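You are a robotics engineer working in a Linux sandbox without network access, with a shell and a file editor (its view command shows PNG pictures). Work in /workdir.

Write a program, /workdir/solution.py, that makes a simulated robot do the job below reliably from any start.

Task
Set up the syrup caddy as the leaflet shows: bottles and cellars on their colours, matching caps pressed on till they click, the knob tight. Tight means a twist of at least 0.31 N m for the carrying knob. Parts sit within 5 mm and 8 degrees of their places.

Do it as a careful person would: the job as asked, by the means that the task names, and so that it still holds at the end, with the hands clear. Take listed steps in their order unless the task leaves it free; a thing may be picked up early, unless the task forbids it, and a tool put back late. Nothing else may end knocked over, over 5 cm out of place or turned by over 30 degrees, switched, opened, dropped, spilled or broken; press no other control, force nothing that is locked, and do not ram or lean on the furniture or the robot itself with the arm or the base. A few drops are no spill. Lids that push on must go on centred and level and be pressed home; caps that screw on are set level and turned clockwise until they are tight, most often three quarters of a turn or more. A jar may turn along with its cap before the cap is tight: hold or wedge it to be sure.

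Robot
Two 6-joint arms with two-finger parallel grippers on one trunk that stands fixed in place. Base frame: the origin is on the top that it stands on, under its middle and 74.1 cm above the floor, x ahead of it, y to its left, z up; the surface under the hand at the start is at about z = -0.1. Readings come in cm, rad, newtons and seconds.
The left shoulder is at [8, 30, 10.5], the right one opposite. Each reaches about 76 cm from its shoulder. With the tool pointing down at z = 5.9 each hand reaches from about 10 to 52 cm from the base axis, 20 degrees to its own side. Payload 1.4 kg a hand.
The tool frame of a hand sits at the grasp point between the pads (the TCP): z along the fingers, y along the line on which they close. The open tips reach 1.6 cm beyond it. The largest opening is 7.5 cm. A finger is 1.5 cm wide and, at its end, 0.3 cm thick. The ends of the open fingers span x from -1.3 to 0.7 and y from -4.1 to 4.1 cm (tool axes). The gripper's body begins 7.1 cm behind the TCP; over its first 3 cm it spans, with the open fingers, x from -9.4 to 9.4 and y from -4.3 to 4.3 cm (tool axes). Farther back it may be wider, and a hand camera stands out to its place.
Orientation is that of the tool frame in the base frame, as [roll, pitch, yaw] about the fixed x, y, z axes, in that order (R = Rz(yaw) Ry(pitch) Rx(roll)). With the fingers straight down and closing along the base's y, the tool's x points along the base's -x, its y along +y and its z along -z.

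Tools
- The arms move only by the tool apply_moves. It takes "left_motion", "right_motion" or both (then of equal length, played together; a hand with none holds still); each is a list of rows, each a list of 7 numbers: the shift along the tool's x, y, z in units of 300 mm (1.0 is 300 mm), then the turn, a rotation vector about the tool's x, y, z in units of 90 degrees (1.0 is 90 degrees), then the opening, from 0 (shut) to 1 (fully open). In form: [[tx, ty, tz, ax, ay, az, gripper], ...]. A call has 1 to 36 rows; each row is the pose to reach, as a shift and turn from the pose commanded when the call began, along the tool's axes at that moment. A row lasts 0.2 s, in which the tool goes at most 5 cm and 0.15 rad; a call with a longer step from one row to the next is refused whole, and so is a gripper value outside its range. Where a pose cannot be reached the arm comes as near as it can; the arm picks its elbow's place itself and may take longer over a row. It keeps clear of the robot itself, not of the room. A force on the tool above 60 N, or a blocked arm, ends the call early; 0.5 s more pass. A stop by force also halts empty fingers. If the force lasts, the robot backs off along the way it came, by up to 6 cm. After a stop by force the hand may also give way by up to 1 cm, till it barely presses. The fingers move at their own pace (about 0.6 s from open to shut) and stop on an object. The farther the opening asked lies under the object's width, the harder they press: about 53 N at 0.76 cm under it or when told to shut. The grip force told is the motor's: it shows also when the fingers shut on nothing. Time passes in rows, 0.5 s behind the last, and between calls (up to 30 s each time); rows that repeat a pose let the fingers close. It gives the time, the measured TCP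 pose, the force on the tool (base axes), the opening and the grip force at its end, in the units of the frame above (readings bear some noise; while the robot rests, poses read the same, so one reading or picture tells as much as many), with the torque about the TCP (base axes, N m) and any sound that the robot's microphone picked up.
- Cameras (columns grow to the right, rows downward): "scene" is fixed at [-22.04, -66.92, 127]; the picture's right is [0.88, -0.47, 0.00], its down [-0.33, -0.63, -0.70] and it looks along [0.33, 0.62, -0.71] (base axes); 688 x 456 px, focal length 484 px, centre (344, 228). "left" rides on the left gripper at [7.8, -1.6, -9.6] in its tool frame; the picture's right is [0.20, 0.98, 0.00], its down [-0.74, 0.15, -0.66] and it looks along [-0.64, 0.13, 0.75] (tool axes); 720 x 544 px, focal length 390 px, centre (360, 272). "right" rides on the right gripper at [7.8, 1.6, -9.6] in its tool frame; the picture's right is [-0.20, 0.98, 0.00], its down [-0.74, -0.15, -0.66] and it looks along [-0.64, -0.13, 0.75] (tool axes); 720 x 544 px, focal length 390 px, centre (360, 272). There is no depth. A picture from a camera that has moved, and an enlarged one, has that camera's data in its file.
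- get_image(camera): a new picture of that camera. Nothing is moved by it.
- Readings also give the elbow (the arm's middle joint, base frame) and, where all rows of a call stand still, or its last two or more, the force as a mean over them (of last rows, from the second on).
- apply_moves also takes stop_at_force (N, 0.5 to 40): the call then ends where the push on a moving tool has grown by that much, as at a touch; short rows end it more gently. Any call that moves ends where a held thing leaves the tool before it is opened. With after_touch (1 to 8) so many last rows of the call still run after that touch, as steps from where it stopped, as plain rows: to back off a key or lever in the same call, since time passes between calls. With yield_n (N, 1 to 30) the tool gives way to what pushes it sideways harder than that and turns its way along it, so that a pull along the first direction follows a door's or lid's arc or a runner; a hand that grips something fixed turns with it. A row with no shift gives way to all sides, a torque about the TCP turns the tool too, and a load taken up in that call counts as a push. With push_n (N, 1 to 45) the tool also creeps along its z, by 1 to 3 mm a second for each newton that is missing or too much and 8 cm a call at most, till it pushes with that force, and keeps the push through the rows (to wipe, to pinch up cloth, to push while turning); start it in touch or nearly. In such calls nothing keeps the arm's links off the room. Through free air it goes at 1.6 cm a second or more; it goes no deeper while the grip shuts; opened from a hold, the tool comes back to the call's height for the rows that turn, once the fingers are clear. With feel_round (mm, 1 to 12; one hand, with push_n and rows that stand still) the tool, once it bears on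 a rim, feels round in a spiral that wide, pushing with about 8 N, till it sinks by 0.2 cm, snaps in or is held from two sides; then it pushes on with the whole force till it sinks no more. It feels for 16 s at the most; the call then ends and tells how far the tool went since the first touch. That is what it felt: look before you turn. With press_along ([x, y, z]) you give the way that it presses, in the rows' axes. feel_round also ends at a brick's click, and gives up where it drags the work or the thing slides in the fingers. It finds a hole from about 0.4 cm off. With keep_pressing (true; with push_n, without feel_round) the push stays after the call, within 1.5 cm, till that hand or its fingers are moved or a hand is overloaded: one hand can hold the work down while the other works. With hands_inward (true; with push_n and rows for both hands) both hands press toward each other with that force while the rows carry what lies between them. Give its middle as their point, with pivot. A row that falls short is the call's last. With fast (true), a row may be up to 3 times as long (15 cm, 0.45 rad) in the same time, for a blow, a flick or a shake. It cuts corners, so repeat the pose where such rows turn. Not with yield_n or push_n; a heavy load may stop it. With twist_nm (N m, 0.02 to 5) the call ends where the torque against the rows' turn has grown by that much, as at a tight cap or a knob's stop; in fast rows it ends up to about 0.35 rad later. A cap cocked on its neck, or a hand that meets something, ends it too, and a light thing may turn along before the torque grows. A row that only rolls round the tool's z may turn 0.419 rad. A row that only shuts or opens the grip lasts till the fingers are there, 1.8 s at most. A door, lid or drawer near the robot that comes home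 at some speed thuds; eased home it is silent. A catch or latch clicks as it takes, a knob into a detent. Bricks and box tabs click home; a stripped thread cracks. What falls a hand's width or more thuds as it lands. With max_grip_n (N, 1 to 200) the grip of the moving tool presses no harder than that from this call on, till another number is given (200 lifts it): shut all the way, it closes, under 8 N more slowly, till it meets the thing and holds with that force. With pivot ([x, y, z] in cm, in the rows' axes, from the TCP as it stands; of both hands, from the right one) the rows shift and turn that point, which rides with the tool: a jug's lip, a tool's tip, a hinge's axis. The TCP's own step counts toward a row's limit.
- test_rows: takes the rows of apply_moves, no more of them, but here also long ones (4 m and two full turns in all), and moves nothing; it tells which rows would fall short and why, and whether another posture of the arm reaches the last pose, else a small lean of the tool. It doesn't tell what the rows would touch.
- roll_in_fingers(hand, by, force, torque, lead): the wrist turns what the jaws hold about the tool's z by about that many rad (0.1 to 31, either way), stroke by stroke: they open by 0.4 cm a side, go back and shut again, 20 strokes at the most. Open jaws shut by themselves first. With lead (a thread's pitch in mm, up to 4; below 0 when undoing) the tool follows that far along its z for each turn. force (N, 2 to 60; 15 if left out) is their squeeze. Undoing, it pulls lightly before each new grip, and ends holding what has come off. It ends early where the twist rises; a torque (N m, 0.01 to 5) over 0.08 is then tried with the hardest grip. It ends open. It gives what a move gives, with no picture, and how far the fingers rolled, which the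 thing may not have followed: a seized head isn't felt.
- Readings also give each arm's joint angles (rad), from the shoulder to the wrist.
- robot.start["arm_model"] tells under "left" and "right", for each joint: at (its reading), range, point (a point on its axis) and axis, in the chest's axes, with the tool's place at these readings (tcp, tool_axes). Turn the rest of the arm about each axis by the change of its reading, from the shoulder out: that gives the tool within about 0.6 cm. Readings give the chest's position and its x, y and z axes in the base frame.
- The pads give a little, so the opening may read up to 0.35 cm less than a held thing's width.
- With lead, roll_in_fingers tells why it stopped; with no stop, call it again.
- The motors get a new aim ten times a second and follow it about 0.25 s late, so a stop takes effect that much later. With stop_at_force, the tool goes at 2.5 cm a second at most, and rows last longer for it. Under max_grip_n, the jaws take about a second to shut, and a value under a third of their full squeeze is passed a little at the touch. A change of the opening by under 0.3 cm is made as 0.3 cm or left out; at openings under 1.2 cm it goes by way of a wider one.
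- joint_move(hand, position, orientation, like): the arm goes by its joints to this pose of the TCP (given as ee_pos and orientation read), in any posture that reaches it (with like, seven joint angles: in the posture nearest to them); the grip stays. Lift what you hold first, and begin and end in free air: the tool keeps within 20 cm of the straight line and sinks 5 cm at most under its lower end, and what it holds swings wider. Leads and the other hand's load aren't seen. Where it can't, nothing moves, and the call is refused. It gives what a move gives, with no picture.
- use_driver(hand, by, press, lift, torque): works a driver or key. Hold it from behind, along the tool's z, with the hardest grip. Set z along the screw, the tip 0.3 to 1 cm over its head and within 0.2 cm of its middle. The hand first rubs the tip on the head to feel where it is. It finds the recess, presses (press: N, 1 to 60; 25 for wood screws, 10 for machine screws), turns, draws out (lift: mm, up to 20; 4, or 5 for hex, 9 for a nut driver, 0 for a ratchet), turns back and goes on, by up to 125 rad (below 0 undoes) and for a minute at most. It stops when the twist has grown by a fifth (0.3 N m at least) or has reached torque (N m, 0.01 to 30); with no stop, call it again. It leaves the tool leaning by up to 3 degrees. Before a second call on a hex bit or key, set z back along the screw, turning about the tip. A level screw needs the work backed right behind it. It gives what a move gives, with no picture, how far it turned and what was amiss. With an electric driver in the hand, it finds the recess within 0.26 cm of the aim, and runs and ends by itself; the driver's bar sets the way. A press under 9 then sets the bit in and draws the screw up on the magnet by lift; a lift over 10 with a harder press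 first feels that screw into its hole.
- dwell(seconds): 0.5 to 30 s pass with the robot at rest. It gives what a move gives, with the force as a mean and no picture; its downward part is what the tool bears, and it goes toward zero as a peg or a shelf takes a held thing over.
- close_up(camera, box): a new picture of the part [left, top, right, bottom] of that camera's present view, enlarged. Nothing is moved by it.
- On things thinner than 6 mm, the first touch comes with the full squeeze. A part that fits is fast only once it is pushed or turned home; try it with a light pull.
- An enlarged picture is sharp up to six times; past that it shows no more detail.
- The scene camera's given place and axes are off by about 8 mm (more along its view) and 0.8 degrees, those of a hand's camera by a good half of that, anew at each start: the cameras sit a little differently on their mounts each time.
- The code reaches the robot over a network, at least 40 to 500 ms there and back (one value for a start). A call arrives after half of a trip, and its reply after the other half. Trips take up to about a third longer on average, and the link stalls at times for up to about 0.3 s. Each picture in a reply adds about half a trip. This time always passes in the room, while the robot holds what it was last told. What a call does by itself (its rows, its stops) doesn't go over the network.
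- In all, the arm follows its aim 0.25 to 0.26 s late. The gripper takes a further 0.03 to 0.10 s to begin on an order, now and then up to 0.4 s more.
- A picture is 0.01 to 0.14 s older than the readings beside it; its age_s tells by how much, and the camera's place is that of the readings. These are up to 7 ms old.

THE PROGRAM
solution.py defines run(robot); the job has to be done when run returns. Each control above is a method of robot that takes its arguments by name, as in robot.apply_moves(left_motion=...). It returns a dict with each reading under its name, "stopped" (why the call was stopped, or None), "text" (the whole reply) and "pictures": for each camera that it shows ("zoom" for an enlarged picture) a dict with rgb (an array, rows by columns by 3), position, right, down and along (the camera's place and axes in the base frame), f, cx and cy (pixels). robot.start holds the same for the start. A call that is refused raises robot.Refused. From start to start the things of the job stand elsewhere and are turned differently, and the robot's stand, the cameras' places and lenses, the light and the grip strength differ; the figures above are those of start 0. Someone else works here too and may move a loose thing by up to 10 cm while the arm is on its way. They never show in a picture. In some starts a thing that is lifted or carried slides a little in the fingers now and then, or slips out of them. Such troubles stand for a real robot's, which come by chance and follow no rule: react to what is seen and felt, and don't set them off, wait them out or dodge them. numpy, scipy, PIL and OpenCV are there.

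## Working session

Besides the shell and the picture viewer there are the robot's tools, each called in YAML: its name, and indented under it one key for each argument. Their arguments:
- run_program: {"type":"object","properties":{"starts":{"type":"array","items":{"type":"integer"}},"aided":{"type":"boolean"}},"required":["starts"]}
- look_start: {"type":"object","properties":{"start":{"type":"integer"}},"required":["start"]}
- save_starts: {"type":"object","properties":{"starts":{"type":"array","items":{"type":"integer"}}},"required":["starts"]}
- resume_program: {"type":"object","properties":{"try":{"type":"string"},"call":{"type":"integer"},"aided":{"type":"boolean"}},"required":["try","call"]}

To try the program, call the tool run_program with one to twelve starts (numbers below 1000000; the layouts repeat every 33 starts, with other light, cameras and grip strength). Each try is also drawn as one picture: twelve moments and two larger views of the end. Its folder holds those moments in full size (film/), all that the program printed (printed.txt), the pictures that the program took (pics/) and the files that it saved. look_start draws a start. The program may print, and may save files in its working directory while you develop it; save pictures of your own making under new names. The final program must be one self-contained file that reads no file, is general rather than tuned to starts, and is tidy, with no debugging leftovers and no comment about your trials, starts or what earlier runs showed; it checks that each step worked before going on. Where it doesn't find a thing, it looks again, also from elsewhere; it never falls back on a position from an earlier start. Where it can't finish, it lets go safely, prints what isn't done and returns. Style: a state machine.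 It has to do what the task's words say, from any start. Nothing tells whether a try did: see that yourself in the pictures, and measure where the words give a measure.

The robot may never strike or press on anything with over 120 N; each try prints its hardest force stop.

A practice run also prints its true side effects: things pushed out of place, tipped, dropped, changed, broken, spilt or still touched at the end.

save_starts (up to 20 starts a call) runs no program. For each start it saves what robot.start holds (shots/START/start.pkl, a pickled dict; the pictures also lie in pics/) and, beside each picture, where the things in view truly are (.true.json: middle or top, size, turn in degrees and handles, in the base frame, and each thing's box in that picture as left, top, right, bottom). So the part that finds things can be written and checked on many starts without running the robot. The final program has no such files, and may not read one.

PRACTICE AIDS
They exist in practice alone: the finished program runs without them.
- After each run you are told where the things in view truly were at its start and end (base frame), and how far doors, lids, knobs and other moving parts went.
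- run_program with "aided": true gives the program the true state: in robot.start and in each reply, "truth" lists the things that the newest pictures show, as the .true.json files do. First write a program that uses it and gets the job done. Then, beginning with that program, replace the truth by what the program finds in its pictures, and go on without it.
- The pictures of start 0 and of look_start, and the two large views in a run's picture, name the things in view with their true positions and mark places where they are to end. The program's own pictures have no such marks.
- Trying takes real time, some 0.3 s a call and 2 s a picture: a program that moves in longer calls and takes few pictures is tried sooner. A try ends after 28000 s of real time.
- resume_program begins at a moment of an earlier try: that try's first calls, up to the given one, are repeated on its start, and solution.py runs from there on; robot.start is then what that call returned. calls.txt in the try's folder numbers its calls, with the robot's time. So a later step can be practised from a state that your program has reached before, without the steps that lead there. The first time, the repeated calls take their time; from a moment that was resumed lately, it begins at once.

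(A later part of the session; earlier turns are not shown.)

```bash
cd /workdir/dev; cat p4_scene.py
```

```text
from p3_calib import *  # DEV


# --------------------------------------------------------------- the scene

class Thing:
    """One part of the caddy. Its landmark is None while it is held or not found."""

    def __init__(self, name, shape, rest=TRAY_FLOOR, unevenness=(0.03, 0.15)):
        self.name, self.shape, self.rest, self.unevenness = name, shape, rest, unevenness
        self.rim = TRAY_RIMS[not name.endswith(("cap", "bottle", "cellar"))]
        self.wobble = 2.5 if name == "sign" else 0.5    # by how many degrees it may lean on its seat
        self.parts = [self]                         # the things that it is made of
        self.mark, self.held = None, False
        self.last_seen = None                       # where it was when it got lost
        self.placed, self.fastened = False, False   # on the caddy; screwed tight or clicked home there

    @property
    def pose(self):
        return self.mark.pose

    def rests_at(self, pose, shifted, turned, unevenness=None):
        """From now on it is expected at the pose, give or take so many cm and degrees on the level."""
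        height, lean = unevenness or self.unevenness
        self.mark = Landmark(pose, level_spread(pose, (shifted, shifted, height), (lean, lean, turned)))
        self.held = False

    def toppled(self):
        return lean_of(self.pose) > 45 * DEG

    def lying(self, lean=90):
        """Its pose when it has toppled so far, with its middle over the origin."""
        T = turn(0, lean * DEG) @ shift(*-self.shape.middle)
        return shift(z=-apply(T, self.shape.corners)[:, 2].min()) @ T

    def lose(self, pose):
        self.mark, self.held, self.placed, self.last_seen = None, False, False, pose


def make_things():
    """The caddy's base, its plate and the other parts, the easiest to tell apart first."""
    return ([Thing("caddy", caddy_shape(), BASE_HEIGHT, (0.02, 0.05)),
             Thing("guide plate", plate_shape(), TRAY_RIBS, (0.25, 2.0))]
            + [Thing(colour + " cap", cap_shape(colour)) for colour in PAINT]
            + [Thing(colour + " bottle", bottle_shape(colour)) for colour in PAINT]
            + [Thing("knob", knob_shape()), Thing("sign", sign_shape(), unevenness=(0.05, 2.0)),
               Thing("short spacer", spacer_shape(SHORT_SPACER)), Thing("long spacer", spacer_shape(LONG_SPACER)),
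               Thing("black cellar", cellar_shape()), Thing("white cellar", cellar_shape())])


class Chart:
    """What several shots show on level planes over the table."""

    STEP, CORNER, SIZE = 0.17, np.array([8.0, -66.0]), (330, 750)

    def __init__(self, shots):
        self.shots, self.maps = [(shot, shot.view.free(shot.own_hand())) for shot in shots], {}
        self.xy = np.moveaxis(np.indices(self.SIZE), 0, -1) * self.STEP + self.CORNER

    def blur(self, image, cm):
        return cv2.GaussianBlur(image, (0, 0), cm / self.STEP)

    def ring_response(self, image, r):
        """How well the image's edges run round each point at this radius."""
        dy, dx = np.gradient(self.blur(image, 0.7 * self.STEP), axis=(0, 1))
        power = (dx * dx + dy * dy).sum(-1) + (1.5 + 0.007 * image.sum(-1)) ** 2
        offset = np.arange(-int(r / self.STEP) - 2, int(r / self.STEP) + 3)
        place = offset[None] + 1j * offset[:, None]
        ring = np.exp(-(np.abs(place) - r / self.STEP) ** 2 / 0.8)
        ring = ring / ring.sum() * np.exp(2j * np.angle(place))
        return (cv2.filter2D((dx * dx - dy * dy).sum(-1) / power, -1, ring.real)
                + cv2.filter2D(2 * (dx * dy).sum(-1) / power, -1, ring.imag))

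    def response(self, image, paint, r):
        if paint in PAINT:
            return has_paint(image, *PAINT[paint]).astype(np.float32)
        if paint:
            grey = image.mean(-1)
            return np.clip(3 * (grey - self.blur(grey, 0.6)) / (grey + 30), 0, 1)
        return self.ring_response(image, r)

    def clue_map(self, clue):
        if clue not in self.maps:
            paint, r, z = clue
            total, weights = np.zeros((2,) + self.SIZE, np.float32)
            for shot, free in self.shots:
                camera = shot.camera()
                xy = self.xy + r * unit(camera[:2, 3] - self.xy) if paint and r else self.xy
                unturn = inverse(camera)
                points = xy @ unturn[:3, :2].T + unturn[:3, 2] * z + unturn[:3, 3]
                uv = shot.view.project(points).astype(np.float32)
                pixel = (points * points).sum(-1) / (shot.view.f * max(camera[2, 3] - z, 1.0))
                weight = cv2.remap(free, uv, None, cv2.INTER_LINEAR) * np.minimum(0.15 / pixel, 1) ** 2
                if weight.max() < 0.1:
                    continue
                part = ndimage.find_objects((weight > 0.03).astype(int))[0]
                image = shot.view.sample(uv[part])
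                if min(image.shape[:2]) > 8:
                    total[part] += weight[part] * cv2.dilate(self.response(image, paint, r), np.ones((3, 3)))
                    weights[part] += weight[part]
            mean = total / (weights + 0.15)
            if paint:
                mean = self.blur(mean ** 2, 0.2) - self.blur(mean ** 2, 2.0) if r else self.blur(mean ** 2, 0.7)
            self.maps[clue] = mean
        return self.maps[clue]

    def candidates(self, clues, symmetry, z, taken=(), count=8):
        """The most likely poses of a thing with these clues that stands at this height, outside the taken circles."""
        best, heading = np.full(self.SIZE, -1.0, np.float32), np.zeros(self.SIZE)
        for yaw in np.arange(0, max(symmetry, 0.01), 3 * DEG):
            score = 0
            for (paint, r, height), at in clues:
                row, column = apply(turn(2, yaw), at)[:2] / self.STEP
                score += cv2.warpAffine(self.clue_map((paint, r, round(z + height, 2))),
                                        np.array([[1, 0, -column], [0, 1, -row]]), self.SIZE[::-1])
            heading[score > best], best = yaw, np.maximum(best, score)
        poses = []
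        for centre, radius in taken:
            best[np.linalg.norm(self.xy - centre, axis=-1) < radius] = -1
        for _ in range(count):
            k = np.unravel_index(best.argmax(), self.SIZE)
            if best[k] > 0.12 * len(clues):
                poses.append(shift(*self.xy[k], z) @ turn(2, heading[k]))
            best[np.linalg.norm(self.xy - self.xy[k], axis=-1) < 1.5] = -1
        return poses


class Scene:
    """The things on the table, kept up to date from the shots."""

    GOOD, FAIR = 0.55, 0.4      # the share of a shape's edges that has to show: anywhere, and where it is expected

    def __init__(self, start):
        self.calibration = Calibration(start)
        things = make_things()
        self.things = {thing.name: thing for thing in things}
        self.caddy, self.plate = things[:2]
        self.caddy.placed, self.caddy.rim = True, None
        self.adrift = False     # the caddy, with all on it, is not where it was

    def resting(self):
        return [thing for thing in self.things.values() if thing.mark]

    def missing(self):
        return [thing for thing in self.things.values() if not thing.mark and not thing.held]

    def assembly(self):
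        return [thing for thing in self.resting() if thing.placed]

    def whole(self):
        """The caddy and all on it, as one thing."""
        shape = Group([(thing.shape, inverse(self.caddy.pose) @ thing.pose) for thing in self.assembly()])
        whole = Thing("caddy", shape, BASE_HEIGHT, self.caddy.unevenness)
        whole.parts = self.assembly()
        return whole

    def blockers(self, shot, skip=(), extra=()):
        unturn = inverse(shot.camera())
        return [shot.own_hand(), *extra] + [(thing.shape, unturn @ thing.pose, 0.12)
                                            for thing in self.resting() if thing not in skip]

    def unhidden(self, eye, points):
        """Which points are not behind any thing; points within a thing count as its own."""
        clear = np.ones(len(points), bool)
        for thing in self.resting():
            local = apply(inverse(thing.pose), np.vstack([points, eye]))
            clear &= ~thing.shape.hides(local[-1], local[:-1], 0.0) | (thing.shape.distance(local[:-1]) < 0.05)
        return clear

    def match(self, shot, thing, pose, covariance, reach, extra=()):
        """Fit a thing near a pose (in the table's frame); None if too little of it can show there."""
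        view, shape = shot.view, thing.shape
        level, pose = inverse(pose) @ shift(*pose[:3, 3]), inverse(shot.camera()) @ pose
        distance = np.linalg.norm(apply(pose, shape.middle))
        if distance > 55 or not view.inside(view.project(apply(pose, shape.corners))).any():
            return None
        blockers = self.blockers(shot, thing.parts, extra)
        if len(view.outline(shape, pose, blockers)) < 30:
            return None
        step = max(2.0 * distance / view.f, reach / 8)
        yaw = min(3 * np.sqrt(covariance[5, 5]), 0.2) if shape.symmetry else 0
        offsets = level @ grid(step, reach, reach, yaw=yaw, lever=shape.high[:2].max()) @ inverse(level)
        fit = view.locate(shape, pose, blockers, covariance, offsets, step)
        return fit if fit.seen >= 25 else None

    def follow(self, shot, extra=()):
        """Find the caddy and all on it as one body, so that its hidden parts keep up when it has slid; then each."""
        old, whole = self.caddy.pose, self.whole()
        stayed = self.match(shot, whole, old, spread(0.03, 0.1), 0.0, extra)
        slid = self.match(shot, whole, old, spread((0.6, 0.6, 0.05), (0.15, 0.15, 3)), 1.2, extra)
        trace("follow", *[f and (f.seen, round(float(f.quality), 2), to_vector(inverse(old) @ shot.camera() @ f.pose) / np.r_[1, 1, 1, DEG, DEG, DEG]) for f in (stayed, slid)])  # DEV
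        if stayed and slid and slid.seen > 100 and slid.quality > max(0.5, stayed.quality):
            motion = upright(shot.camera() @ slid.pose, 0) @ inverse(upright(old, 0))
            if np.linalg.norm(apply(motion @ old - old, whole.shape.corners), axis=1).max() > 0.3:
                trace("SLID")  # DEV
                self.unsettle(motion=motion)
        return self.observe(shot, self.assembly(), extra)

    def observe(self, shot, things=None, extra=()):
        """Find known things in a shot and learn from them; gives the fits of those that should show."""
        fits, accepted = {}, {}
        for thing in self.resting() if things is None else things:
            doubt = self.calibration.doubt(shot, thing.mark)
            reach = np.clip(2.5 * np.sqrt(doubt[0, 0] + doubt[1, 1]) + 0.2, 0.35, 1.5)
            fit = self.match(shot, thing, thing.pose, doubt + spread((0.15, 0.15, 0.02), 0.15), reach, extra)
            if fit is None:
                continue
            fits[thing] = fit
            if fit.quality > self.GOOD:
                expected = inverse(shot.camera()) @ thing.pose
                moved = np.linalg.norm((inverse(expected) @ fit.pose)[:2, 3]) > 0.2
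                if moved and self.calibration.surprise(fit, expected, doubt) > 30:
                    trace("renewed", thing.name, (inverse(expected) @ fit.pose)[:3, 3], fit.quality)  # DEV
                    if fit.quality < 0.7 or fit.seen < 50:
                        continue
                    thing.rests_at(thing.pose, 0.5, 3)
                accepted[thing.mark] = fit
        self.calibration.add(shot, accepted)
        return fits

    def review(self, fits, wanted=None):
        """Give up the places of things that should show in a shot and do not; True if all is as it was."""
        lost = [thing for thing, fit in fits.items() if not thing.placed
                and (fit.quality < 0.45 if thing is wanted else fit.quality < 0.3 and fit.seen > 60)]
        for thing in lost:
            thing.lose(thing.pose)
        members = [fit for thing, fit in fits.items() if thing.placed]
        seen = sum(fit.seen for fit in members)
        self.adrift |= sum(fit.seen * fit.quality for fit in members) < 0.45 * seen - 15
        trace("review", [(t.name, f.seen, round(float(f.quality), 2)) for t, f in fits.items() if f.quality < 0.6], seen, seen and sum(fit.seen * fit.quality for fit in members) / seen)  # DEV
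        return not self.adrift and not lost

    def support(self, thing, pose, shots, sway=0.5):
        """How well the shots bear out that the thing is at about this pose, and the pose they give."""
        height, lean = thing.unevenness
        covariance = level_spread(pose, (0.5, 0.5, height + 0.15), (lean + sway, lean + sway, 3))
        fits = [(shot, self.match(shot, thing, pose, covariance, 0.6)) for shot in shots]
        fits = [(shot.camera() @ fit.pose, fit) for shot, fit in fits if fit]
        weights = np.array([fit.seen * fit.quality ** 3 for _, fit in fits])
        if weights.sum() < 1:
            return 0.0, pose
        mean = weights @ np.array([to_vector(inverse(pose) @ place) for place, _ in fits]) / weights.sum()
        score = weights.sum() / (sum(fit.seen * fit.quality ** 2 for _, fit in fits) + 10)
        if any(clue[0] in PAINT for clue, _ in thing.shape.clues):
            paint = np.concatenate([fit.paint for _, fit in fits])
            score *= min(1.0, 2.5 * paint.sum() / (len(paint) + 8))
        return score, pose @ from_vector(mean)

    def support_askew(self, thing, pose, shots):
        """The same for a part that has come down near this pose with one side on something, such as a tray's rim."""
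        middle = shift(*apply(pose, thing.shape.middle))
        leans = from_vector(np.c_[np.zeros((6, 3)), 13 * DEG * circle(6)])
        results = [self.support(thing, start, shots, 5) for start in middle @ leans @ inverse(middle) @ pose]
        _, pose = self.support(thing, max(results, key=lambda result: result[0])[1], shots, 3)
        return self.support(thing, pose, shots)

    def find(self, thing, chart):
        """Search the chart for a thing; gives its pose or None."""
        taken = [(other.pose[:2, 3], other.shape.high[:2].min() + min(thing.shape.high[1], 1.0))
                 for other in self.resting() if other not in thing.parts]
        shots = [shot for shot, _ in chart.shots]
        results = [(0.0, None, 0.0)]
        for z in dict.fromkeys([thing.rest] if thing.last_seen is None else [thing.rest, TRAY_FLOOR, 0.0]):
            for pose in chart.candidates(thing.shape.clues, thing.shape.symmetry, z, taken):
                if results[-1][0] < 0.72:
                    results.append((*self.support(thing, pose, shots), z))
        trace("find", thing.name, [(round(float(r[0]), 2), r[1][:2, 3].round(1).tolist()) for r in results[1:]])  # DEV
        score, pose, z = max(results, key=lambda result: result[0])
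        if thing.last_seen is not None and 0.25 < score < 0.72:
            rival, askew = self.support_askew(thing, pose, shots)
            trace("askew", rival, askew[:3, 3], lean_of(askew) / DEG, true_of(thing.name))  # DEV
            if rival > max(score + 0.15, 0.65):
                return askew
        if score < self.GOOD:
            return None
        pose = upright(pose, z)
        on_its_head = 180 in thing.shape.leans and self.support(thing, pose @ thing.lying(180), shots)[0] > score
        return None if on_its_head else pose

    def find_over(self, thing, seat, height, shots):
        """Search the shots for a part on this seat or, less likely, up to so far over it; the sign may be cocked."""
        leans = (0, -8, 8, -16, 16, -24, 24) if thing.name == "sign" else [0]
        results = [self.support(thing, shift(z=z) @ seat @ turn(1, lean * DEG), shots[-6:])
                   for z in np.arange(0, height + 0.3, 0.5) for lean in leans]
        trace("over", thing.name, [(round(float(s), 2), (inverse(seat) @ p)[:3, 3].round(1).tolist(), round(lean_of(p) / DEG)) for s, p in sorted(results, key=lambda r: -r[0])[:4]])  # DEV
        score, pose = max(results, key=lambda result: result[0] + 0.1 * (result is results[0]))
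        if score > self.FAIR:
            thing.rests_at(pose, 0.2, 2, (0.2, 2 * thing.wobble))
            for shot in shots:
                self.observe(shot, [thing])

    def find_toppled(self, thing, shots, centre, radius):
        """Search the last shots for a part that lies within this radius of a point."""
        tiles = [(x, y) for x, y in itertools.product(range(-24, 25, 8), repeat=2) if np.hypot(x, y) < radius]
        fits, results = [], []
        for shot, tile, yaw, lean in itertools.product(shots[-3:], tiles, range(0, 360, 15), thing.shape.leans):
            pose = shift(*np.add(centre, tile), TRAY_FLOOR) @ turn(2, yaw * DEG) @ thing.lying(lean)
            fit = self.match(shot, thing, pose, level_spread(pose, (9, 9, 0.4), (4, 4, 8)), 4.0)
            if fit:
                fits.append((fit.quality * fit.seen / (fit.seen + 20), shot.camera() @ fit.pose))
        for _, pose in sorted(fits, key=lambda fit: -fit[0])[:15]:
            results.append(self.support(thing, self.support(thing, pose, shots)[1], shots))
        trace("toppled", thing.name, [(round(float(s), 2), p[:3, 3].round(1).tolist(), p[:3, 2].round(1).tolist()) for s, p in sorted(results, key=lambda r: -r[0])[:6]])  # DEV
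        score, pose = max(results, key=lambda result: result[0], default=(0.0, None))
        if score > self.GOOD:
            thing.rests_at(self.read_sign(thing, pose, shots) if thing.name == "sign" else pose, 0.4, 4, (0.4, 4))
            for shot in shots:
                self.observe(shot, [thing])

    def read_sign(self, sign, pose, shots):
        """The pose of the lying sign, or that pose end for end: the one that has light gaps between the words."""
        middle, lightness = shift(*sign.shape.middle), np.zeros(2)
        ways = middle @ turn(1, np.array([0, np.pi])) @ inverse(middle)
        for shot in shots:
            fit = self.match(shot, sign, pose, spread(0.3, 3), 0.5)
            if fit and fit.quality > self.GOOD:
                gaps = apply(fit.pose @ ways, WORD_GAPS)
                shown = np.all([shot.view.visible(points, self.blockers(shot)) for points in gaps], 0)
                lightness += shot.view.sample(shot.view.project(gaps)).mean(2) @ shown
                trace("reads", lightness)  # DEV
        return pose @ ways[lightness.argmax()]

    def sight_caddy(self, shot):
        """Find the bare caddy in one shot, however poorly the arm is known, and learn from it."""
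        caddy, view, camera = self.caddy, shot.view, shot.camera()
        best = Fit(None)
        for pose in Chart([shot]).candidates(caddy.shape.clues, 2 * np.pi, BASE_HEIGHT, count=3):
            fit = Fit(inverse(camera) @ pose)
            for reach in (22, 12, 5):
                fit = view.fit(caddy.shape, fit.pose, [shot.own_hand()], spread(3, 8), reach=reach)
            best = fit if fit.seen >= 100 and fit.quality > best.quality else best
        trace("sight caddy", best.quality, best.seen)  # DEV
        if best.quality < 0.65 or lean_of(camera @ best.pose) > 15 * DEG:
            return False
        if not caddy.mark or self.calibration.surprise(best, inverse(camera) @ caddy.pose,
                                                       self.calibration.doubt(shot, caddy.mark)) > 30:
            trace("new caddy mark", (camera @ best.pose)[:3, 3])  # DEV
            caddy.rests_at(upright(camera @ best.pose, BASE_HEIGHT), 5, 15)
        self.calibration.add(shot, {caddy.mark: best})
        return True

    def find_assembly(self, shots):
        """Search the shots for the caddy with all that is on it."""
        pose = self.find(self.whole(), Chart(shots))
        self.adrift = pose is None
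        if not self.adrift:
            trace("assembly", pose[:2, 3], yaw_of(pose) / DEG, true_of("caddy"))  # DEV
            self.unsettle(0.4, 3.0, pose @ inverse(upright(self.caddy.pose, BASE_HEIGHT)))
            for shot in shots:
                self.observe(shot, self.assembly())

    def find_load(self, shot, thing, pose):
        """Fit a held thing that was at this pose in the tool frame; it may have slid or swung between the pads."""
        view, expected = shot.view, inverse(shot.model.eye()) @ pose
        firm = self.match(shot, thing, shot.camera() @ expected, spread(0.1, (0.7, 0.7, 1.5)), 0.4)
        if firm is None:
            return None
        x, _, z = -shot.model.tool(shot.q)[2, :3]
        pad = inverse(pose) @ shift(*PAD) @ turn(1, np.arctan2(x, z))     # its z points down, the way that things slide
        loose = adjoint(pad) @ spread((0.12, 0.1, 0.8), (0.7, 8.0, 1.5)) @ adjoint(pad).T
        offsets = pad @ grid(0.15, x=0.45, z=1.5, pitch=16 * DEG, lever=thing.shape.reach) @ inverse(pad)
        slid = view.locate(thing.shape, expected, self.blockers(shot), loose, offsets, 0.15)
        trace("in hand", *[(f.seen, round(float(f.quality), 2), to_vector(inverse(expected @ pad) @ f.pose @ pad) / np.r_[1, 1, 1, DEG, DEG, DEG]) for f in (firm, slid)], true_of(thing.name))  # DEV
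        better = slid.quality > max(firm.quality + max(0.08, 5 / firm.seen), self.GOOD)
        return slid if better and slid.seen > 0.6 * firm.seen else firm

    def brightness(self, thing, shots):
        """How light the near side of a cellar looks."""
        levels = []
        for shot in shots:
            camera = shot.camera()
            bearing = np.arctan2(*(camera[:2, 3] - thing.pose[:2, 3])[::-1])
            side = [(1.55 * np.cos(bearing + a), 1.55 * np.sin(bearing + a), z)
                    for a in (-0.6, -0.3, 0, 0.3, 0.6) for z in (1.5, 2.5, 3.5, 4.5)]
            points = apply(inverse(camera), thing.pose[:3, 3] + side)
            points = points[shot.view.visible(points, self.blockers(shot, [thing]))]
            if len(points):
                levels.extend(shot.view.sample(shot.view.project(points)[None])[0].mean(1))
        return np.median(levels) if levels else np.nan

    def search_table(self, things, shots):
        """Search the shots for things that are not known, and learn from those that are found."""
        chart, found = Chart(shots), []
        for thing in things:
            pose = self.find(thing, chart)
            if pose is not None:
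                lean = thing.unevenness[1] + 0.5 + 0.15 * lean_of(pose) / DEG
                thing.rests_at(pose, 0.4, 3, None if thing.last_seen is None else (0.3, lean))
                found.append(thing)
        dark, light = self.things["black cellar"], self.things["white cellar"]
        if (dark in found or light in found) and all(cellar.mark and not cellar.placed for cellar in (dark, light)):
            if self.brightness(dark, shots) > self.brightness(light, shots):
                dark.mark, light.mark = light.mark, dark.mark
            trace("cellars", [self.brightness(t, shots) for t in (dark, light) if t.mark])  # DEV
        for shot in shots:
            self.observe(shot, found)

    def unsettle(self, shifted=0.12, turned=1.0, motion=np.eye(4)):
        """The caddy was touched: it and all on it may have moved a little, or by this motion."""
        for thing in self.assembly():
            thing.rests_at(motion @ thing.pose, shifted, turned, None if thing is self.caddy else (0.05, thing.wobble))
```

```bash
cd /workdir/dev; cat p6_plan.py
```

```text
from p5_arm import *  # DEV


# ---------------------------------------------------------------- planning

class Step:
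    """One part of the leaflet: its seat in the frame of the part that takes it, and how it gets there."""

    def __init__(self, name, mate, seat, gates, play, grips, slide=0.0, finish=None):
        self.name, self.mate, self.seat = name, mate, shift(*seat)
        # The heights over the seat at which it meets its mate, and at which it has only so much play.
        self.mouth, self.gate, self.play = gates[0] - seat[2], gates[-1] - seat[2], play
        self.grips = grips      # height and width of each way to hold it, and the side if that matters
        self.slide = slide      # how far it may slide down the post by itself
        self.finish = finish    # how it is fastened on its seat: "screw" or "press"


POST = (POST_TOP, POST_SHOULDER)
SYRUPS = ("green", "blue", "red", "yellow")
STEPS = [
    Step("short spacer", "caddy", (0, 0, 0), POST, 0.06, [(1.6, 2.6), (2.1, 2.6)], slide=7.0),
    Step("guide plate", "caddy", (0, 0, SHORT_SPACER), POST, 0.04, [(2.0, 2.6)], slide=4.0),
    *[Step(colour + " cellar", "guide plate", (*SPOTS[colour], -SHORT_SPACER), [PLATE_THICKNESS], 0.12,
           [(4.9, 3.0), (6.6, 2.85)]) for colour in ("black", "white")],
    Step("long spacer", "caddy", (0, 0, SHORT_SPACER + PLATE_HUB), POST, 0.06, [(4.5, 2.6)], slide=2.0),
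    Step("knob", "caddy", (0, 0, KNOB_SEAT), [POST_TOP], 0.06, [(2.7, 3.6)], finish="screw"),
    *[Step(colour + " bottle", "guide plate", (*SPOTS[colour], -SHORT_SPACER), [PLATE_THICKNESS, -0.1], 0.1,
           [(6.0, 4.6), (9.1, 2.95)]) for colour in SYRUPS],
    *[Step(colour + " cap", colour + " bottle", (0, 0, CAP_SEAT), [BOTTLE_HEIGHT], 0.08,
           [(1.2, 3.8), (1.6, 3.8)], finish="press") for colour in SYRUPS],
    Step("sign", "caddy", (0, SLOT_Y, 0), [SLOT_TOP], 0.08, [(6.2, 0.4, 0), (6.9, 0.4, 0), (6.2, 6.0, 90)]),
]

HOVER = 1.0         # how far over its first gate a part is lined up
SLACK = 1.5         # how much wider than a part the fingers open
STROKE = 60 * DEG   # how far the knob is turned with one grip
SIGN_LEAN = 7 * DEG
WRIST_MOTOR = np.array([-6.6, 0.0, 0.0])    # how far it stands out from the wrist's centre
CAMERA_BACK = np.array([1.2, 0.0, -3.4])    # how far the camera reaches back from its lens


def grip_pose(height, yaw, tilt, short):
    """The tool in the frame of a thing that it holds at this height, with the pads so far short of its axis."""
    return turn(2, yaw) @ shift(x=-short * np.sign(tilt), z=height) @ hand_turn(0, tilt) @ shift(*-PAD)


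class Grasp:
    """How an arm takes a part and sets it in: the tool's poses in the part's frame and in its seat's."""

    def __init__(self, score, arm=None, width=None, taking=None, setting=None, clear=None, slide=None):
        self.score, self.arm, self.width, self.taking, self.setting = score, arm, width, taking, setting
        self.clear = clear      # the rise that takes the open fingers clear of the part
        self.slide = slide      # the height over the seat at which the fingers have to let go
        self.relay = None       # where the part is to be set down on the way, for another grasp
        self.tried = []         # where it was to be set down before


def capsule(a, b, radius):
    """An obstacle round a stretch: the corners of its box, and a function for the distance from it."""
    return np.minimum(a, b) - radius, np.maximum(a, b) + radius, lambda points: from_stretch(points, a, b) - radius


def column(pose, radius, top):
    """The room round a pose where a thing may be. It counts as a narrow gap, so that an arm can get out of it."""
    def distance(points):
        away = np.maximum(np.linalg.norm(points[:, :2] - pose[:2, 3], axis=1) - radius, points[:, 2] - top)
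        return np.maximum(away, 0.94 + 0.06 * away)

    return np.r_[pose[:2, 3] - radius, 0], np.r_[pose[:2, 3] + radius, top], distance


def outside(edges, points):
    """How far the points lie outside a convex outline on the table."""
    return (points[:, :2] @ edges[:, :2].T + edges[:, 2]).max(1)


def body(shape, pose):
    """A shape as an obstacle."""
    corners = apply(pose, shape.corners)
    return corners.min(0), corners.max(0), lambda points: shape.distance(apply(inverse(pose), points))


class Planner:
    """Finds postures and paths that keep clear of the things, the other arm and what stands round them."""

    FAR = 4.0       # clearances beyond this are all alike

    def __init__(self, scene, arms, start):
        self.scene, self.arms = scene, arms
        self.random = np.random.default_rng(0)
        self.views = {arm: View(start["pictures"][arm.hand]) for arm in arms}
        # Until the table is surveyed the hands stay high and near: planes, with the allowed side positive.
        self.walls = np.array([(0, 0, 1, -16.5), (-1, 0, 0, 42), (0, -1, 0, 46), (0, 1, 0, 48)], float)
        self.footprints = collections.defaultdict(list)     # where things have stood, by the rim of their tray
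        self.stands = collections.defaultdict(list)         # the poses in which round parts stood there
        self.trays, self.bare = {}, []                      # the trays' outlines; other points of the ground
        self.yard = None                                    # the outline round the arms' feet and all the things
        self.parked = {}                                    # the posture in which each arm waits
        self.barred = {arm: [] for arm in arms}             # postures at which an arm was stopped on its way
        self.failed = collections.defaultdict(list)         # for each step, the grasps that ran into trouble

    def fence(self):
        """Keep to the room over the things: the leaflet stands behind them, and anything may lie beside them."""
        for thing in self.scene.resting():
            corners = apply(thing.pose, thing.shape.corners)
            strayed = not thing.placed and (thing.pose[2, 3] < TRAY_FLOOR / 2 or thing.toppled())
            propped = thing.pose[2, 3] > thing.rest + 0.6 or lean_of(thing.pose) > 7 * DEG
            rim = None if thing.placed or strayed or propped else thing.rim
            self.footprints[rim].extend(corners[:, :2])
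            if strayed:
                self.bare.append(np.r_[corners[:, :2].mean(0), corners[:, 2].min()])
            elif rim and not thing.shape.symmetry and not self.trays:
                self.stands[rim].append(upright(thing.pose, TRAY_FLOOR))
        everything = np.vstack(list(self.footprints.values()))
        behind = [np.r_[-x, -y, 0.36, 2.5 - offset] / 1.06 for x, y, offset in ConvexHull(everything).equations if x > 0.8]
        self.walls = np.array(behind + [(0, -1, 0, max(46, everything[:, 1].max() + 14)),
                                        (0, 1, 0, max(48, 16 - everything[:, 1].min()))])
        self.trays = {rim: ConvexHull(points).equations for rim, points in self.footprints.items() if rim}
        self.yard = ConvexHull(np.vstack([everything] + [arm.chain.foot[:2] for arm in self.arms])).equations

    def ground(self, points):
        """How high the ground may be: a tray's floor among its things, its rim round them, cloths farther out."""
        if self.yard is None:
            return 0.0
        heights = [np.interp(outside(edges, points), (0.1, 0.4, 5, 12), (TRAY_FLOOR, rim, rim, 5))
                   for rim, edges in self.trays.items()]
        heights += [np.interp(np.hypot(*(points - spot).T[:2]), (5, 13), (spot[2], 5)) for spot in self.bare]
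        return np.min(heights + [np.interp(outside(self.yard, points), (0, 7), (max(TRAY_RIMS), 5))], 0)

    def obstacles(self, ignore):
        """The walls, the ground and the things; a thing that is not where it was may be anywhere near there."""
        far = np.full(3, 999)
        found = [(-far, far, lambda points: (self.walls[:, :3] @ points.T + self.walls[:, 3:]).min(0)),
                 (-far, np.r_[far[:2], 3], lambda points: points[:, 2] - self.ground(points) + 0.6)]
        found += [body(thing.shape, thing.pose) for thing in self.scene.resting() if thing is not ignore]
        found += [column(thing.last_seen, 10 + thing.shape.high[0], thing.shape.high[2] + 1.5)
                  for thing in self.scene.missing() if thing.last_seen is not None]
        return found + [column(thing.pose, 10 + thing.shape.high[0], thing.shape.high[2] + thing.pose[2, 3])
                        for thing in self.scene.assembly() if self.scene.adrift]

    def robot_parts(self, arm, parked):
        """The trunk, the arms' feet and the other arm, each with the berth that the robot gives it."""
        found = [capsule((0, 0, 0), (-20, 0, 50), 5.3), capsule((0, 0, 0), (0, 0, 0), 7.3)]
        for other in self.arms:
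            foot = other.chain.foot
            found += [capsule(foot + (0, -9, 0.3), foot + (0, 9, 0.3), 5.1),
                      capsule(foot, foot + 9 * UP, 5.0 if other is arm else 7.0)]
            if other is not arm:
                *joints, tool = other.chain.frames(self.parked[other] if parked else other.aim)
                at = [frame[:3, 3] for frame in joints] + list(apply(tool, [(-3.5, 0, -6), (8.6, 0, -10.5)]))
                found += [capsule(at[0], at[1], 10.5), capsule(at[1], at[2], 10.0), capsule(at[2], at[3], 8.0),
                          capsule(at[3], at[5], 5.5), capsule(at[4], at[4], 11.0),
                          capsule(at[3], apply(joints[3], WRIST_MOTOR), 7.0)]
        return found

    def hand(self, arm, opening, spacing):
        """Spheres (x, y, z, radius) in the tool frame that cover the hand with its motor, camera and load."""
        skin = hand_shape(round(opening or max(arm.width(), arm.opening), 1)).skin(spacing)
        if arm.load and not opening:
            skin = np.vstack([skin, apply(arm.load_pose, arm.load.shape.skin(spacing))])
        camera = apply(arm.model.mount, (0, 0, -1.1))
        return np.vstack([np.linspace((-4.4, 0, -10, 2.9), (-4.4, 0, -17.5, 2.9), 4), np.r_[camera, 1.9],
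                          np.linspace((-1.5, 0, -12, 1), np.r_[camera, 1], 6), np.c_[skin, np.zeros(len(skin))]])

    def gaps(self, frames, hand, obstacles):
        """The least gaps between the obstacles and the forearm, wrist and hand."""
        elbow, pitch, centre = (frame[:, :3, 3] for frame in frames[1:4])
        points = np.hstack([apply(frames[4], hand[:, :3]), np.linspace(pitch, elbow, 6, False, axis=1),
                            np.linspace(centre, pitch, 2, False, axis=1),
                            apply(frames[3], [WRIST_MOTOR / 2, WRIST_MOTOR])])
        radii, gaps = np.r_[hand[:, 3], np.full(10, 3.8)], np.full(len(points), self.FAR)
        planar = points.swapaxes(1, 2).copy()
        lows, highs = planar - (radii + self.FAR), planar + (radii + self.FAR)
        low, high = lows.min(2), highs.max(2)
        for lowest, highest, distance in obstacles:
            poses = np.flatnonzero(((low < highest) & (high > lowest)).all(1))
            near = ((lows[poses] < highest[:, None]) & (highs[poses] > lowest[:, None])).all(1)
            if near.any():
                away = np.full(near.shape, np.inf)
                away[near] = distance(points[poses][near])
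                gaps[poses] = np.minimum(gaps[poses], (away - radii).min(1))
        return gaps

    def own_gaps(self, arm, q, opening=None):
        """The least gaps to the robot itself, which goes by its readings. The wrist cannot pass over the foot."""
        frames, hand = arm.chain.frames(q), self.hand(arm, opening, 3.0)
        upper_arm = from_stretch(apply(frames[4], hand[:, :3]), frames[0][:, None, :3, 3], frames[1][:, None, :3, 3])
        shoulder = np.linalg.norm(apply(frames[4], arm.model.mount[:3, 3] + CAMERA_BACK) - frames[0][:, :3, 3], axis=1)
        ahead = (turn(2, -q[:, 0]) @ shift(*-arm.chain.foot) @ frames[3])[:, 0, 3]
        return np.min([self.gaps(frames, hand, self.robot_parts(arm, parked=bool(opening))),
                       (upper_arm - hand[:, 3]).min(1) - 4.4, shoulder - 5.7, ahead]
                      + [0.25 * joint_distance(q, barred) for barred in self.barred[arm]], 0)

    def clearance(self, arm, q, opening=None, ignore=None):
        """The least gap round the arm at each of these joint angles.

        With an opening given, it is for a later time, when the hand is empty and the other arm is parked."""
        hand, obstacles = self.hand(arm, opening, 1.1), self.obstacles(ignore)
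        gaps = [np.minimum(self.gaps(arm.model.frames(batch), hand, obstacles), self.own_gaps(arm, batch, opening))
                for batch in np.array_split(np.reshape(q, (-1, 6)), np.size(q) // 900 + 1)]
        return np.concatenate(gaps).reshape(np.shape(q)[:-1])

    def rise(self, arm, height, pace=1.5):
        """Go straight up, as far as the joints and the robot's body allow; gives the reason if it was stopped."""
        path = arm.line(arm.model.tool(arm.aim), 0, height)
        path = path + arm.aim - path[0]
        room = np.c_[arm.model.room(path), self.own_gaps(arm, path) - 0.5]
        allowed = np.cumprod((room[1:] > np.minimum(room[0], 0)).all(1)).sum()
        return arm.play(arm.rows(path[:allowed + 1], pace))

    def route(self, arm, goal):
        """Joint angles from the arm's aim to the goal, or None. Free ways branch out from both ends till two meet."""
        ends = np.array([arm.aim, goal])
        least = self.clearance(arm, ends)
        least = np.minimum(0.8 * least, least - 0.1)

        def advance(way, q):
            """The way, carried on straight towards q for as long as it keeps its berth, which narrows at the ends."""
            leg = np.linspace(way[-1], q, int(joint_distance(way[-1], q) / 1.5) + 2)[1:]
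            for part in np.array_split(leg, len(leg) // 10 + 1):
                needed = (least + 0.02 * berth ** 2 * joint_distance(part[:, None], ends)).min(1)
                free = self.clearance(arm, part) >= np.minimum(needed, berth)
                way = np.vstack([way, part[:np.cumprod(free).sum()]])
                if not free.all():
                    break
            return way

        def branch(ways, q):
            stem = ways[joint_distance(np.array([way[-1] for way in ways]), q).argmin()]
            way = advance(stem, q)
            ways += [way] if len(way) > len(stem) else []
            return way

        trees, lifts = [[q[None]] for q in ends], [list(arm.line(arm.model.tool(q), 16, 4)[::4]) + [q] for q in ends]
        for k, berth in enumerate(np.repeat((2.2, 1.6, 1.0), (200, 400, 1200))):
            ways, lift = trees[k % 2], lifts[k % 2]
            near = ways[self.random.integers(len(ways))][-1] + self.random.normal(0, 8, 6) / JOINT_LEVERS
            own = branch(ways, arm.chain.within(lift.pop() if lift else near, 0.08))
            other = branch(trees[1 - k % 2], own[-1])
            if (other[-1] == own[-1]).all():
                break
        else:
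            return None
        path = np.vstack([own, other[-2::-1]])[::-1 if k % 2 else 1]
        for shares in [(0, 1), *np.sort(self.random.uniform(-0.2, 1.2, (min(3 * k, 80), 2)).clip(0, 1))]:
            a, b = np.round(np.multiply(shares, len(path) - 1)).astype(int)
            shortcut = advance(path[:a + 1], path[b])
            if (shortcut[-1] == path[b]).all():
                path = np.vstack([shortcut, path[b + 1:]])
        return path[1:]

    def try_travel(self, arm, goal):
        """Go to the goal if there is a way. An arm that is stopped backs off, and shuns that posture from then on."""
        start, path = arm.aim, self.route(arm, goal)
        if path is None:
            return False
        gaps = ndimage.minimum_filter1d(self.clearance(arm, path), 3)
        stop = arm.play(arm.rows(path, np.clip(1.3 * gaps, 1.0, 4.0)))
        if stop and not (arm.load and arm.dropped()):
            self.barred[arm].append(arm.aim)
            self.scene.adrift |= bool(self.trays and arm.reply["stopped"])
            gone = joint_distance(path, arm.aim).argmin()
            arm.play(arm.rows(np.vstack([start, path[:gone]])[:-6:-1], 1.0))
        if stop:
            raise Trouble(stop)
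        if np.abs(arm.lag()).max() > arm.FREE_LAG:
            trace("LAGS", arm.lag() / DEG)  # DEV
            arm.restate_aim()
            arm.move([goal], 1.0)
        return True

    def travel(self, arm, goal):
        if arm.chain.room(goal) < -0.02 or not self.try_travel(arm, goal):
            raise Trouble("there is no free way for the %s arm" % arm.hand)

    def park(self, arm):
        """Draw the arm back and swing it out of the other one's way."""
        outward = np.sign(arm.chain.foot[1]) * np.linspace(50, -20, 8) * DEG
        poses = shift(*arm.chain.foot) @ turn(2, outward) @ shift(19, 0, 23) @ hand_turn(0, 25 * DEG)
        postures = arm.chain.solve(poses)
        self.parked[arm] = postures[np.minimum(self.clearance(arm, postures), 2.5).argmax()]
        if np.abs(self.parked[arm] - arm.aim).max() > 0.1:
            self.travel(arm, self.parked[arm])
        if arm.astray:
            arm.restate_aim()

    def sight(self, arm, cameras, points, distance, normal=UP):
        """How well each camera pose shows each point of a surface, as far as the hand leaves the view free."""
        view, local = self.views[arm], apply(inverse(cameras), points)
        free = view.free((hand_shape(round(arm.width(), 1)), inverse(arm.model.eye()), 0.4))
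        uv = np.clip(view.project(local), 0, view.size - 1).astype(int)
        shown = free[uv[..., 1], uv[..., 0]] * view.inside(uv, 15)
        away = np.linalg.norm(local, axis=-1)
        steep = np.abs((cameras[:, None, :3, 3] - points) @ normal) / away
        return shown * np.minimum(distance / away, 1) ** 2 * np.clip(steep / 0.7, 0, 1) ** 2

    def look(self, arm, points, weights, distance, earlier, normal=UP):
        """Take a shot of as much of the points as can be, from another side than the earlier shots."""
        postures = self.random.uniform((-1.9, -1.2, 0.5, 0.6, -1.0, -1.9), (1.9, 1.0, 2.6, 1.45, 1.0, 1.9), (90000, 6))
        tools = arm.chain.forward(postures + arm.model.errors[:6])
        within = ((tools[:, :, 3] @ self.walls.T).min(1) > 3.5) & (np.abs(tools[:, 2, 3] - 19) < 11)
        postures, cameras = postures[within], tools[within] @ arm.model.mount
        merit = 1 - 0.0012 * joint_distance(postures, arm.aim)
        for shot in earlier:
            apart = (cameras - shot.camera()) ** 2
            merit *= 1 - 0.35 * (np.exp(-apart[:, :, 3].sum(1) / 200) + np.exp(-apart[:, :, :3].sum((1, 2)) / 2))
        some = points[self.random.choice(len(points), 24, p=weights / weights.sum())]
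        order = np.argsort(-merit * self.sight(arm, cameras, some, distance, normal).sum(1))[:300]
        order = order[(self.clearance(arm, postures[order]) > 2.2) & (arm.model.room(postures[order]) > 0.03)][:25]
        cameras = arm.model.tool(postures[order]) @ arm.model.eye()
        scores = [merit[k] * (sight * self.scene.unhidden(camera[:3, 3], points)) @ weights
                  for k, camera, sight in zip(order, cameras, self.sight(arm, cameras, points, distance, normal))]
        for k in np.argsort(scores)[::-1][:3]:
            if scores[k] > 0 and self.try_travel(arm, postures[order[k]]):
                return arm.shoot()
        raise Trouble("the %s hand's camera cannot get a view" % arm.hand)

    def rate(self, arm, poses, heights, opening, thing):
        """How well the open hand can stand at each height over each pose."""
        q = arm.model.joints_for(shift(z=heights) @ poses[..., None, :, :])
        room = arm.model.room(q)
        gaps, usable = np.full(room.shape, -9.0), room.min(-1) > 0.02
        if usable.any():
            gaps[usable] = self.clearance(arm, q[usable], opening, thing)
        return (np.interp(gaps, (-9, 0.2, 0.3, 0.7, 1.5), (-99, -10, -2, -0.4, 0)) + 3 * np.minimum(room - 0.12, 0)
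                + 0.7 * np.minimum(q[..., 2] + arm.chain.bend - 0.9, 0) - np.abs(q[..., 4:]) @ (0.3, 0.04))

    def firmness(self, arm, poses, opening):
        """How well the soft arm can press down at each pose, for which it has to aim far beyond it."""
        q, score = arm.model.joints_for(poses).reshape(-1, 6), 0
        for force in (20, 32, 45):
            aims = arm.pressing(q, force)
            spare = np.min([self.own_gaps(arm, aims, opening) / 20, arm.chain.room(aims) + 0.04,
                            arm.MOST_LAG - np.abs(aims - q).max(1)], 0)
            score += np.interp(spare, (0.0, 0.06), (-1.3, 0))
        return score.reshape(poses.shape[:-2])

    def screened(self, arm, poses, point):
        """How much the things on the caddy stand between the hand's camera, at each pose, and a point."""
        cameras = apply(poses, arm.model.mount[:3, 3])[..., None, :]
        sight = point + np.linspace(0.15, 0.8, 8)[:, None] * (cameras - point)
        gaps = [thing.shape.distance(apply(inverse(thing.pose), sight)) for thing in self.scene.assembly()]
        return np.interp(np.min(gaps, (0, -1)), (0, 1.5), (0.8, 0))

    def grasp(self, step, thing, seat):
        """The best way to take a thing and set it on this seat."""
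        best = Grasp(-99)
        tilts, short, rock = np.arange(-40, 54, 4) * DEG, 0.0, 0.0
        awkward = np.interp(tilts / DEG, (-40, -12, -4, 10, 52), (3.0, 1.5, 0.25, 0.0, 0.75))
        if thing.toppled():     # a flat part is taken with the very tips; a round one rocks upright by itself
            tilts = np.outer((-1, 1), np.arange(-27, 29, 5) * DEG + (lean_of(thing.pose) + lean_of(seat)) / 2).ravel()
            short, awkward = max(1.0 - thing.shape.high[1], 0), 0 * tilts
            rock = np.sign(tilts) * 10 * DEG * seat[2, 2] * (not thing.shape.symmetry)
        symmetry = 2 * np.pi if thing.placed else thing.shape.symmetry
        for (rank, (height, width, *side)), arm in itertools.product(enumerate(step.grips), self.arms):
            if best.score > -0.5 * rank:
                break
            yaws = (side[0] + np.array([0, 180]) if side else np.arange(0, 360, 7.5)) * DEG
            grips = grip_pose(height, yaws, tilts[:, None], short)
            sets = grip_pose(height, yaws, (tilts - rock)[:, None], short)
            clear = thing.shape.high[2] - height + 2.0
            heights = np.linspace(0, step.mouth + HOVER, int(step.mouth / 1.5) + 3)
            taking = self.rate(arm, thing.pose @ grips, np.linspace(0, clear, 4), width + SLACK, thing).min(-1)
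            if taking.max() < max(best.score, -9):
                continue
            setting = self.rate(arm, seat @ sets, heights, width + SLACK, thing)
            setting = np.minimum.accumulate(setting[..., ::-1], -1)[..., ::-1] - 0.08 * heights
            setting = setting[..., heights <= step.slide]
            slides, setting = heights[setting.argmax(-1)], setting.max(-1)
            if step.finish == "screw":
                setting = np.min([np.roll(setting, k, 1) for k in range(round(STROKE / yaws[1]) + 1)], 0)
            if step.finish == "press":
                setting += self.firmness(arm, seat @ grips, width) * (1.0 if thing.placed else 0.3)
            if step.seat[:2, 3].any() and not thing.placed:
                lined_up = shift(z=heights[-1]) @ seat
                setting -= self.screened(arm, lined_up @ grips, apply(lined_up, thing.shape.middle))
            for failed in self.failed[step.name]:
                taking -= 0.7 * (failed.arm is arm) * np.exp(-((grips - failed.taking) ** 2).sum((2, 3)) / 0.4)
                setting -= 0.7 * (failed.arm is arm) * np.exp(-((grips - failed.setting) ** 2).sum((2, 3)) / 0.4)
            scores = taking[:, :, None] + setting[:, None, :] - awkward[:, None, None] - 0.5 * rank
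            if symmetry:
                scores -= 99 * (np.abs(wrap(yaws[:, None] - yaws, symmetry)) > 0.01)
            t, a, b = np.unravel_index(scores.argmax(), scores.shape)
            if scores[t, a, b] > best.score:
                best = Grasp(scores[t, a, b], arm, width, grips[t, a], sets[t, b], clear, slides[t, b])
                best.note = '%s rank %d score %.2f tilt %d take %.2f set %.2f slide %.1f' % (arm.hand, rank, best.score, round(tilts[t] / DEG), taking[t, a], setting[t, b], slides[t, b])  # DEV
        return best

    def fits(self, thing, pose):
        """Whether a part has room at this pose, on its tray's floor or on the bare table well away from the trays."""
        corners = apply(pose, thing.shape.skin(1.1))
        away = {rim: outside(edges, corners) for rim, edges in self.trays.items()}
        level = away[thing.rim].max() < 0.3 if corners[:, 2].min() > TRAY_FLOOR / 2 else np.min([*away.values()]) > 6
        return level and all(other.shape.distance(apply(inverse(other.pose), corners)).min() > 1.2
                             for other in self.scene.resting() if other is not thing)

    def free_spots(self, thing):
        """Places to stand a part: where others stood on its tray, and on the table in front of the caddy."""
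        table = np.array(list(itertools.product(np.arange(17, 45, 3), np.arange(-40, 41, 4), [0.0])))
        away = np.min([outside(edges, table) for edges in self.trays.values()], 0)
        merit = np.minimum(away, 12) - 0.4 * np.linalg.norm(table - self.scene.caddy.pose[:3, 3] + (15, 0, 0), axis=1)
        spots = [shift(*table[k]) for k in np.argsort(-merit) if outside(self.yard, table[[k]]) < 0]
        spots = list(itertools.islice((spot for spot in spots if self.fits(thing, spot)), 4))
        self.bare += [spot[:3, 3] for spot in spots]
        return [pose for pose in self.stands[thing.rim] if self.fits(thing, pose)] + spots

    def landing(self, grasp, spot, tool):
        """A spot for the part in the fingers, with the tool's pose for it: these, unless they are hard to get to."""
        arm, thing = grasp.arm, grasp.arm.load
        corners = apply(spot, thing.shape.corners)
        turns = turn(2, np.arange(0, 360, 15) * DEG) @ shift(*-corners[:, :2].mean(0), -corners[:, 2].min())
        motions = [place @ turned for place in self.free_spots(thing) for turned in turns]
        motions = np.array([np.eye(4)] + [motion for motion in motions if self.fits(thing, motion @ spot)])
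        scores = self.rate(arm, motions @ tool, np.arange(4.0), grasp.width + SLACK, thing).min(-1)
        scores[0] += 3
        for tried in grasp.tried:
            scores -= 5 * (np.linalg.norm((motions @ spot - tried)[:, :2, 3], axis=1) < 2)
        motion = motions[scores.argmax()]
        trace("landing", scores.argmax(), scores.max(), scores[0], (motion @ spot)[:3, 3])  # DEV
        grasp.tried.append(motion @ spot)
        return motion @ spot, motion @ tool

    def relay(self, step, thing, spot):
        """The best way to take a thing and set it down at this pose."""
        if not self.fits(thing, spot):
            return Grasp(-99)
        grips = step.grips[-1:] if thing.shape.symmetry else step.grips
        if thing.toppled():
            grips = grips[:1] + [(height, *grips[0][1:]) for height in np.arange(grips[0][0] - 1.5, 1.4, -1.5)]
        grasp = self.grasp(Step(step.name, None, (0, 0, 0), [1.0], 0.0, grips), thing, spot)
        grasp.relay = spot
        return grasp

    def ways(self, thing):
        """The poses by which a part may go on, None being its seat. A round one that has toppled is first stood up."""
        flat, toppled = bool(thing.shape.symmetry), thing.toppled()
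        if flat or not toppled:
            yield [None]
        if thing.placed or flat and not toppled:
            return
        spots, turns = self.free_spots(thing), turn(2, np.arange(0, 180 if flat else 1, 22.5) * DEG)
        for spot, turned in itertools.product(spots, turns):
            yield [spot @ turned] if toppled else [spot, None]
        for spot, yaw, turned in itertools.product(spots if toppled else [], (270, 225, 315, 180, 0), turns[::2]):
            yield [spot @ turn(2, yaw * DEG) @ thing.lying(), spot @ turned]

    def plan(self, step, thing):
        """The first grasp of a good way for a part."""
        seat = thing.pose if thing.placed else self.scene.things[step.mate].pose @ step.seat
        best, mark = Grasp(-7), thing.mark
        for stops in self.ways(thing):
            grasps = []
            for stop in stops:
                grasps.append(self.grasp(step, thing, seat) if stop is None else self.relay(step, thing, stop))
                grasps[0].score = min(grasps[0].score, grasps[-1].score - 1.5 * (len(stops) - 1))
                if stop is None or grasps[0].score < best.score:
                    break
                thing.rests_at(stop, 0.1, 1)
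            best, thing.mark = max(best, grasps[0], key=lambda grasp: grasp.score), mark
            if best.score > -3:
                break
        if not best.arm:
            raise Trouble("no hand can take the %s to its place" % thing.name)
        return best
```

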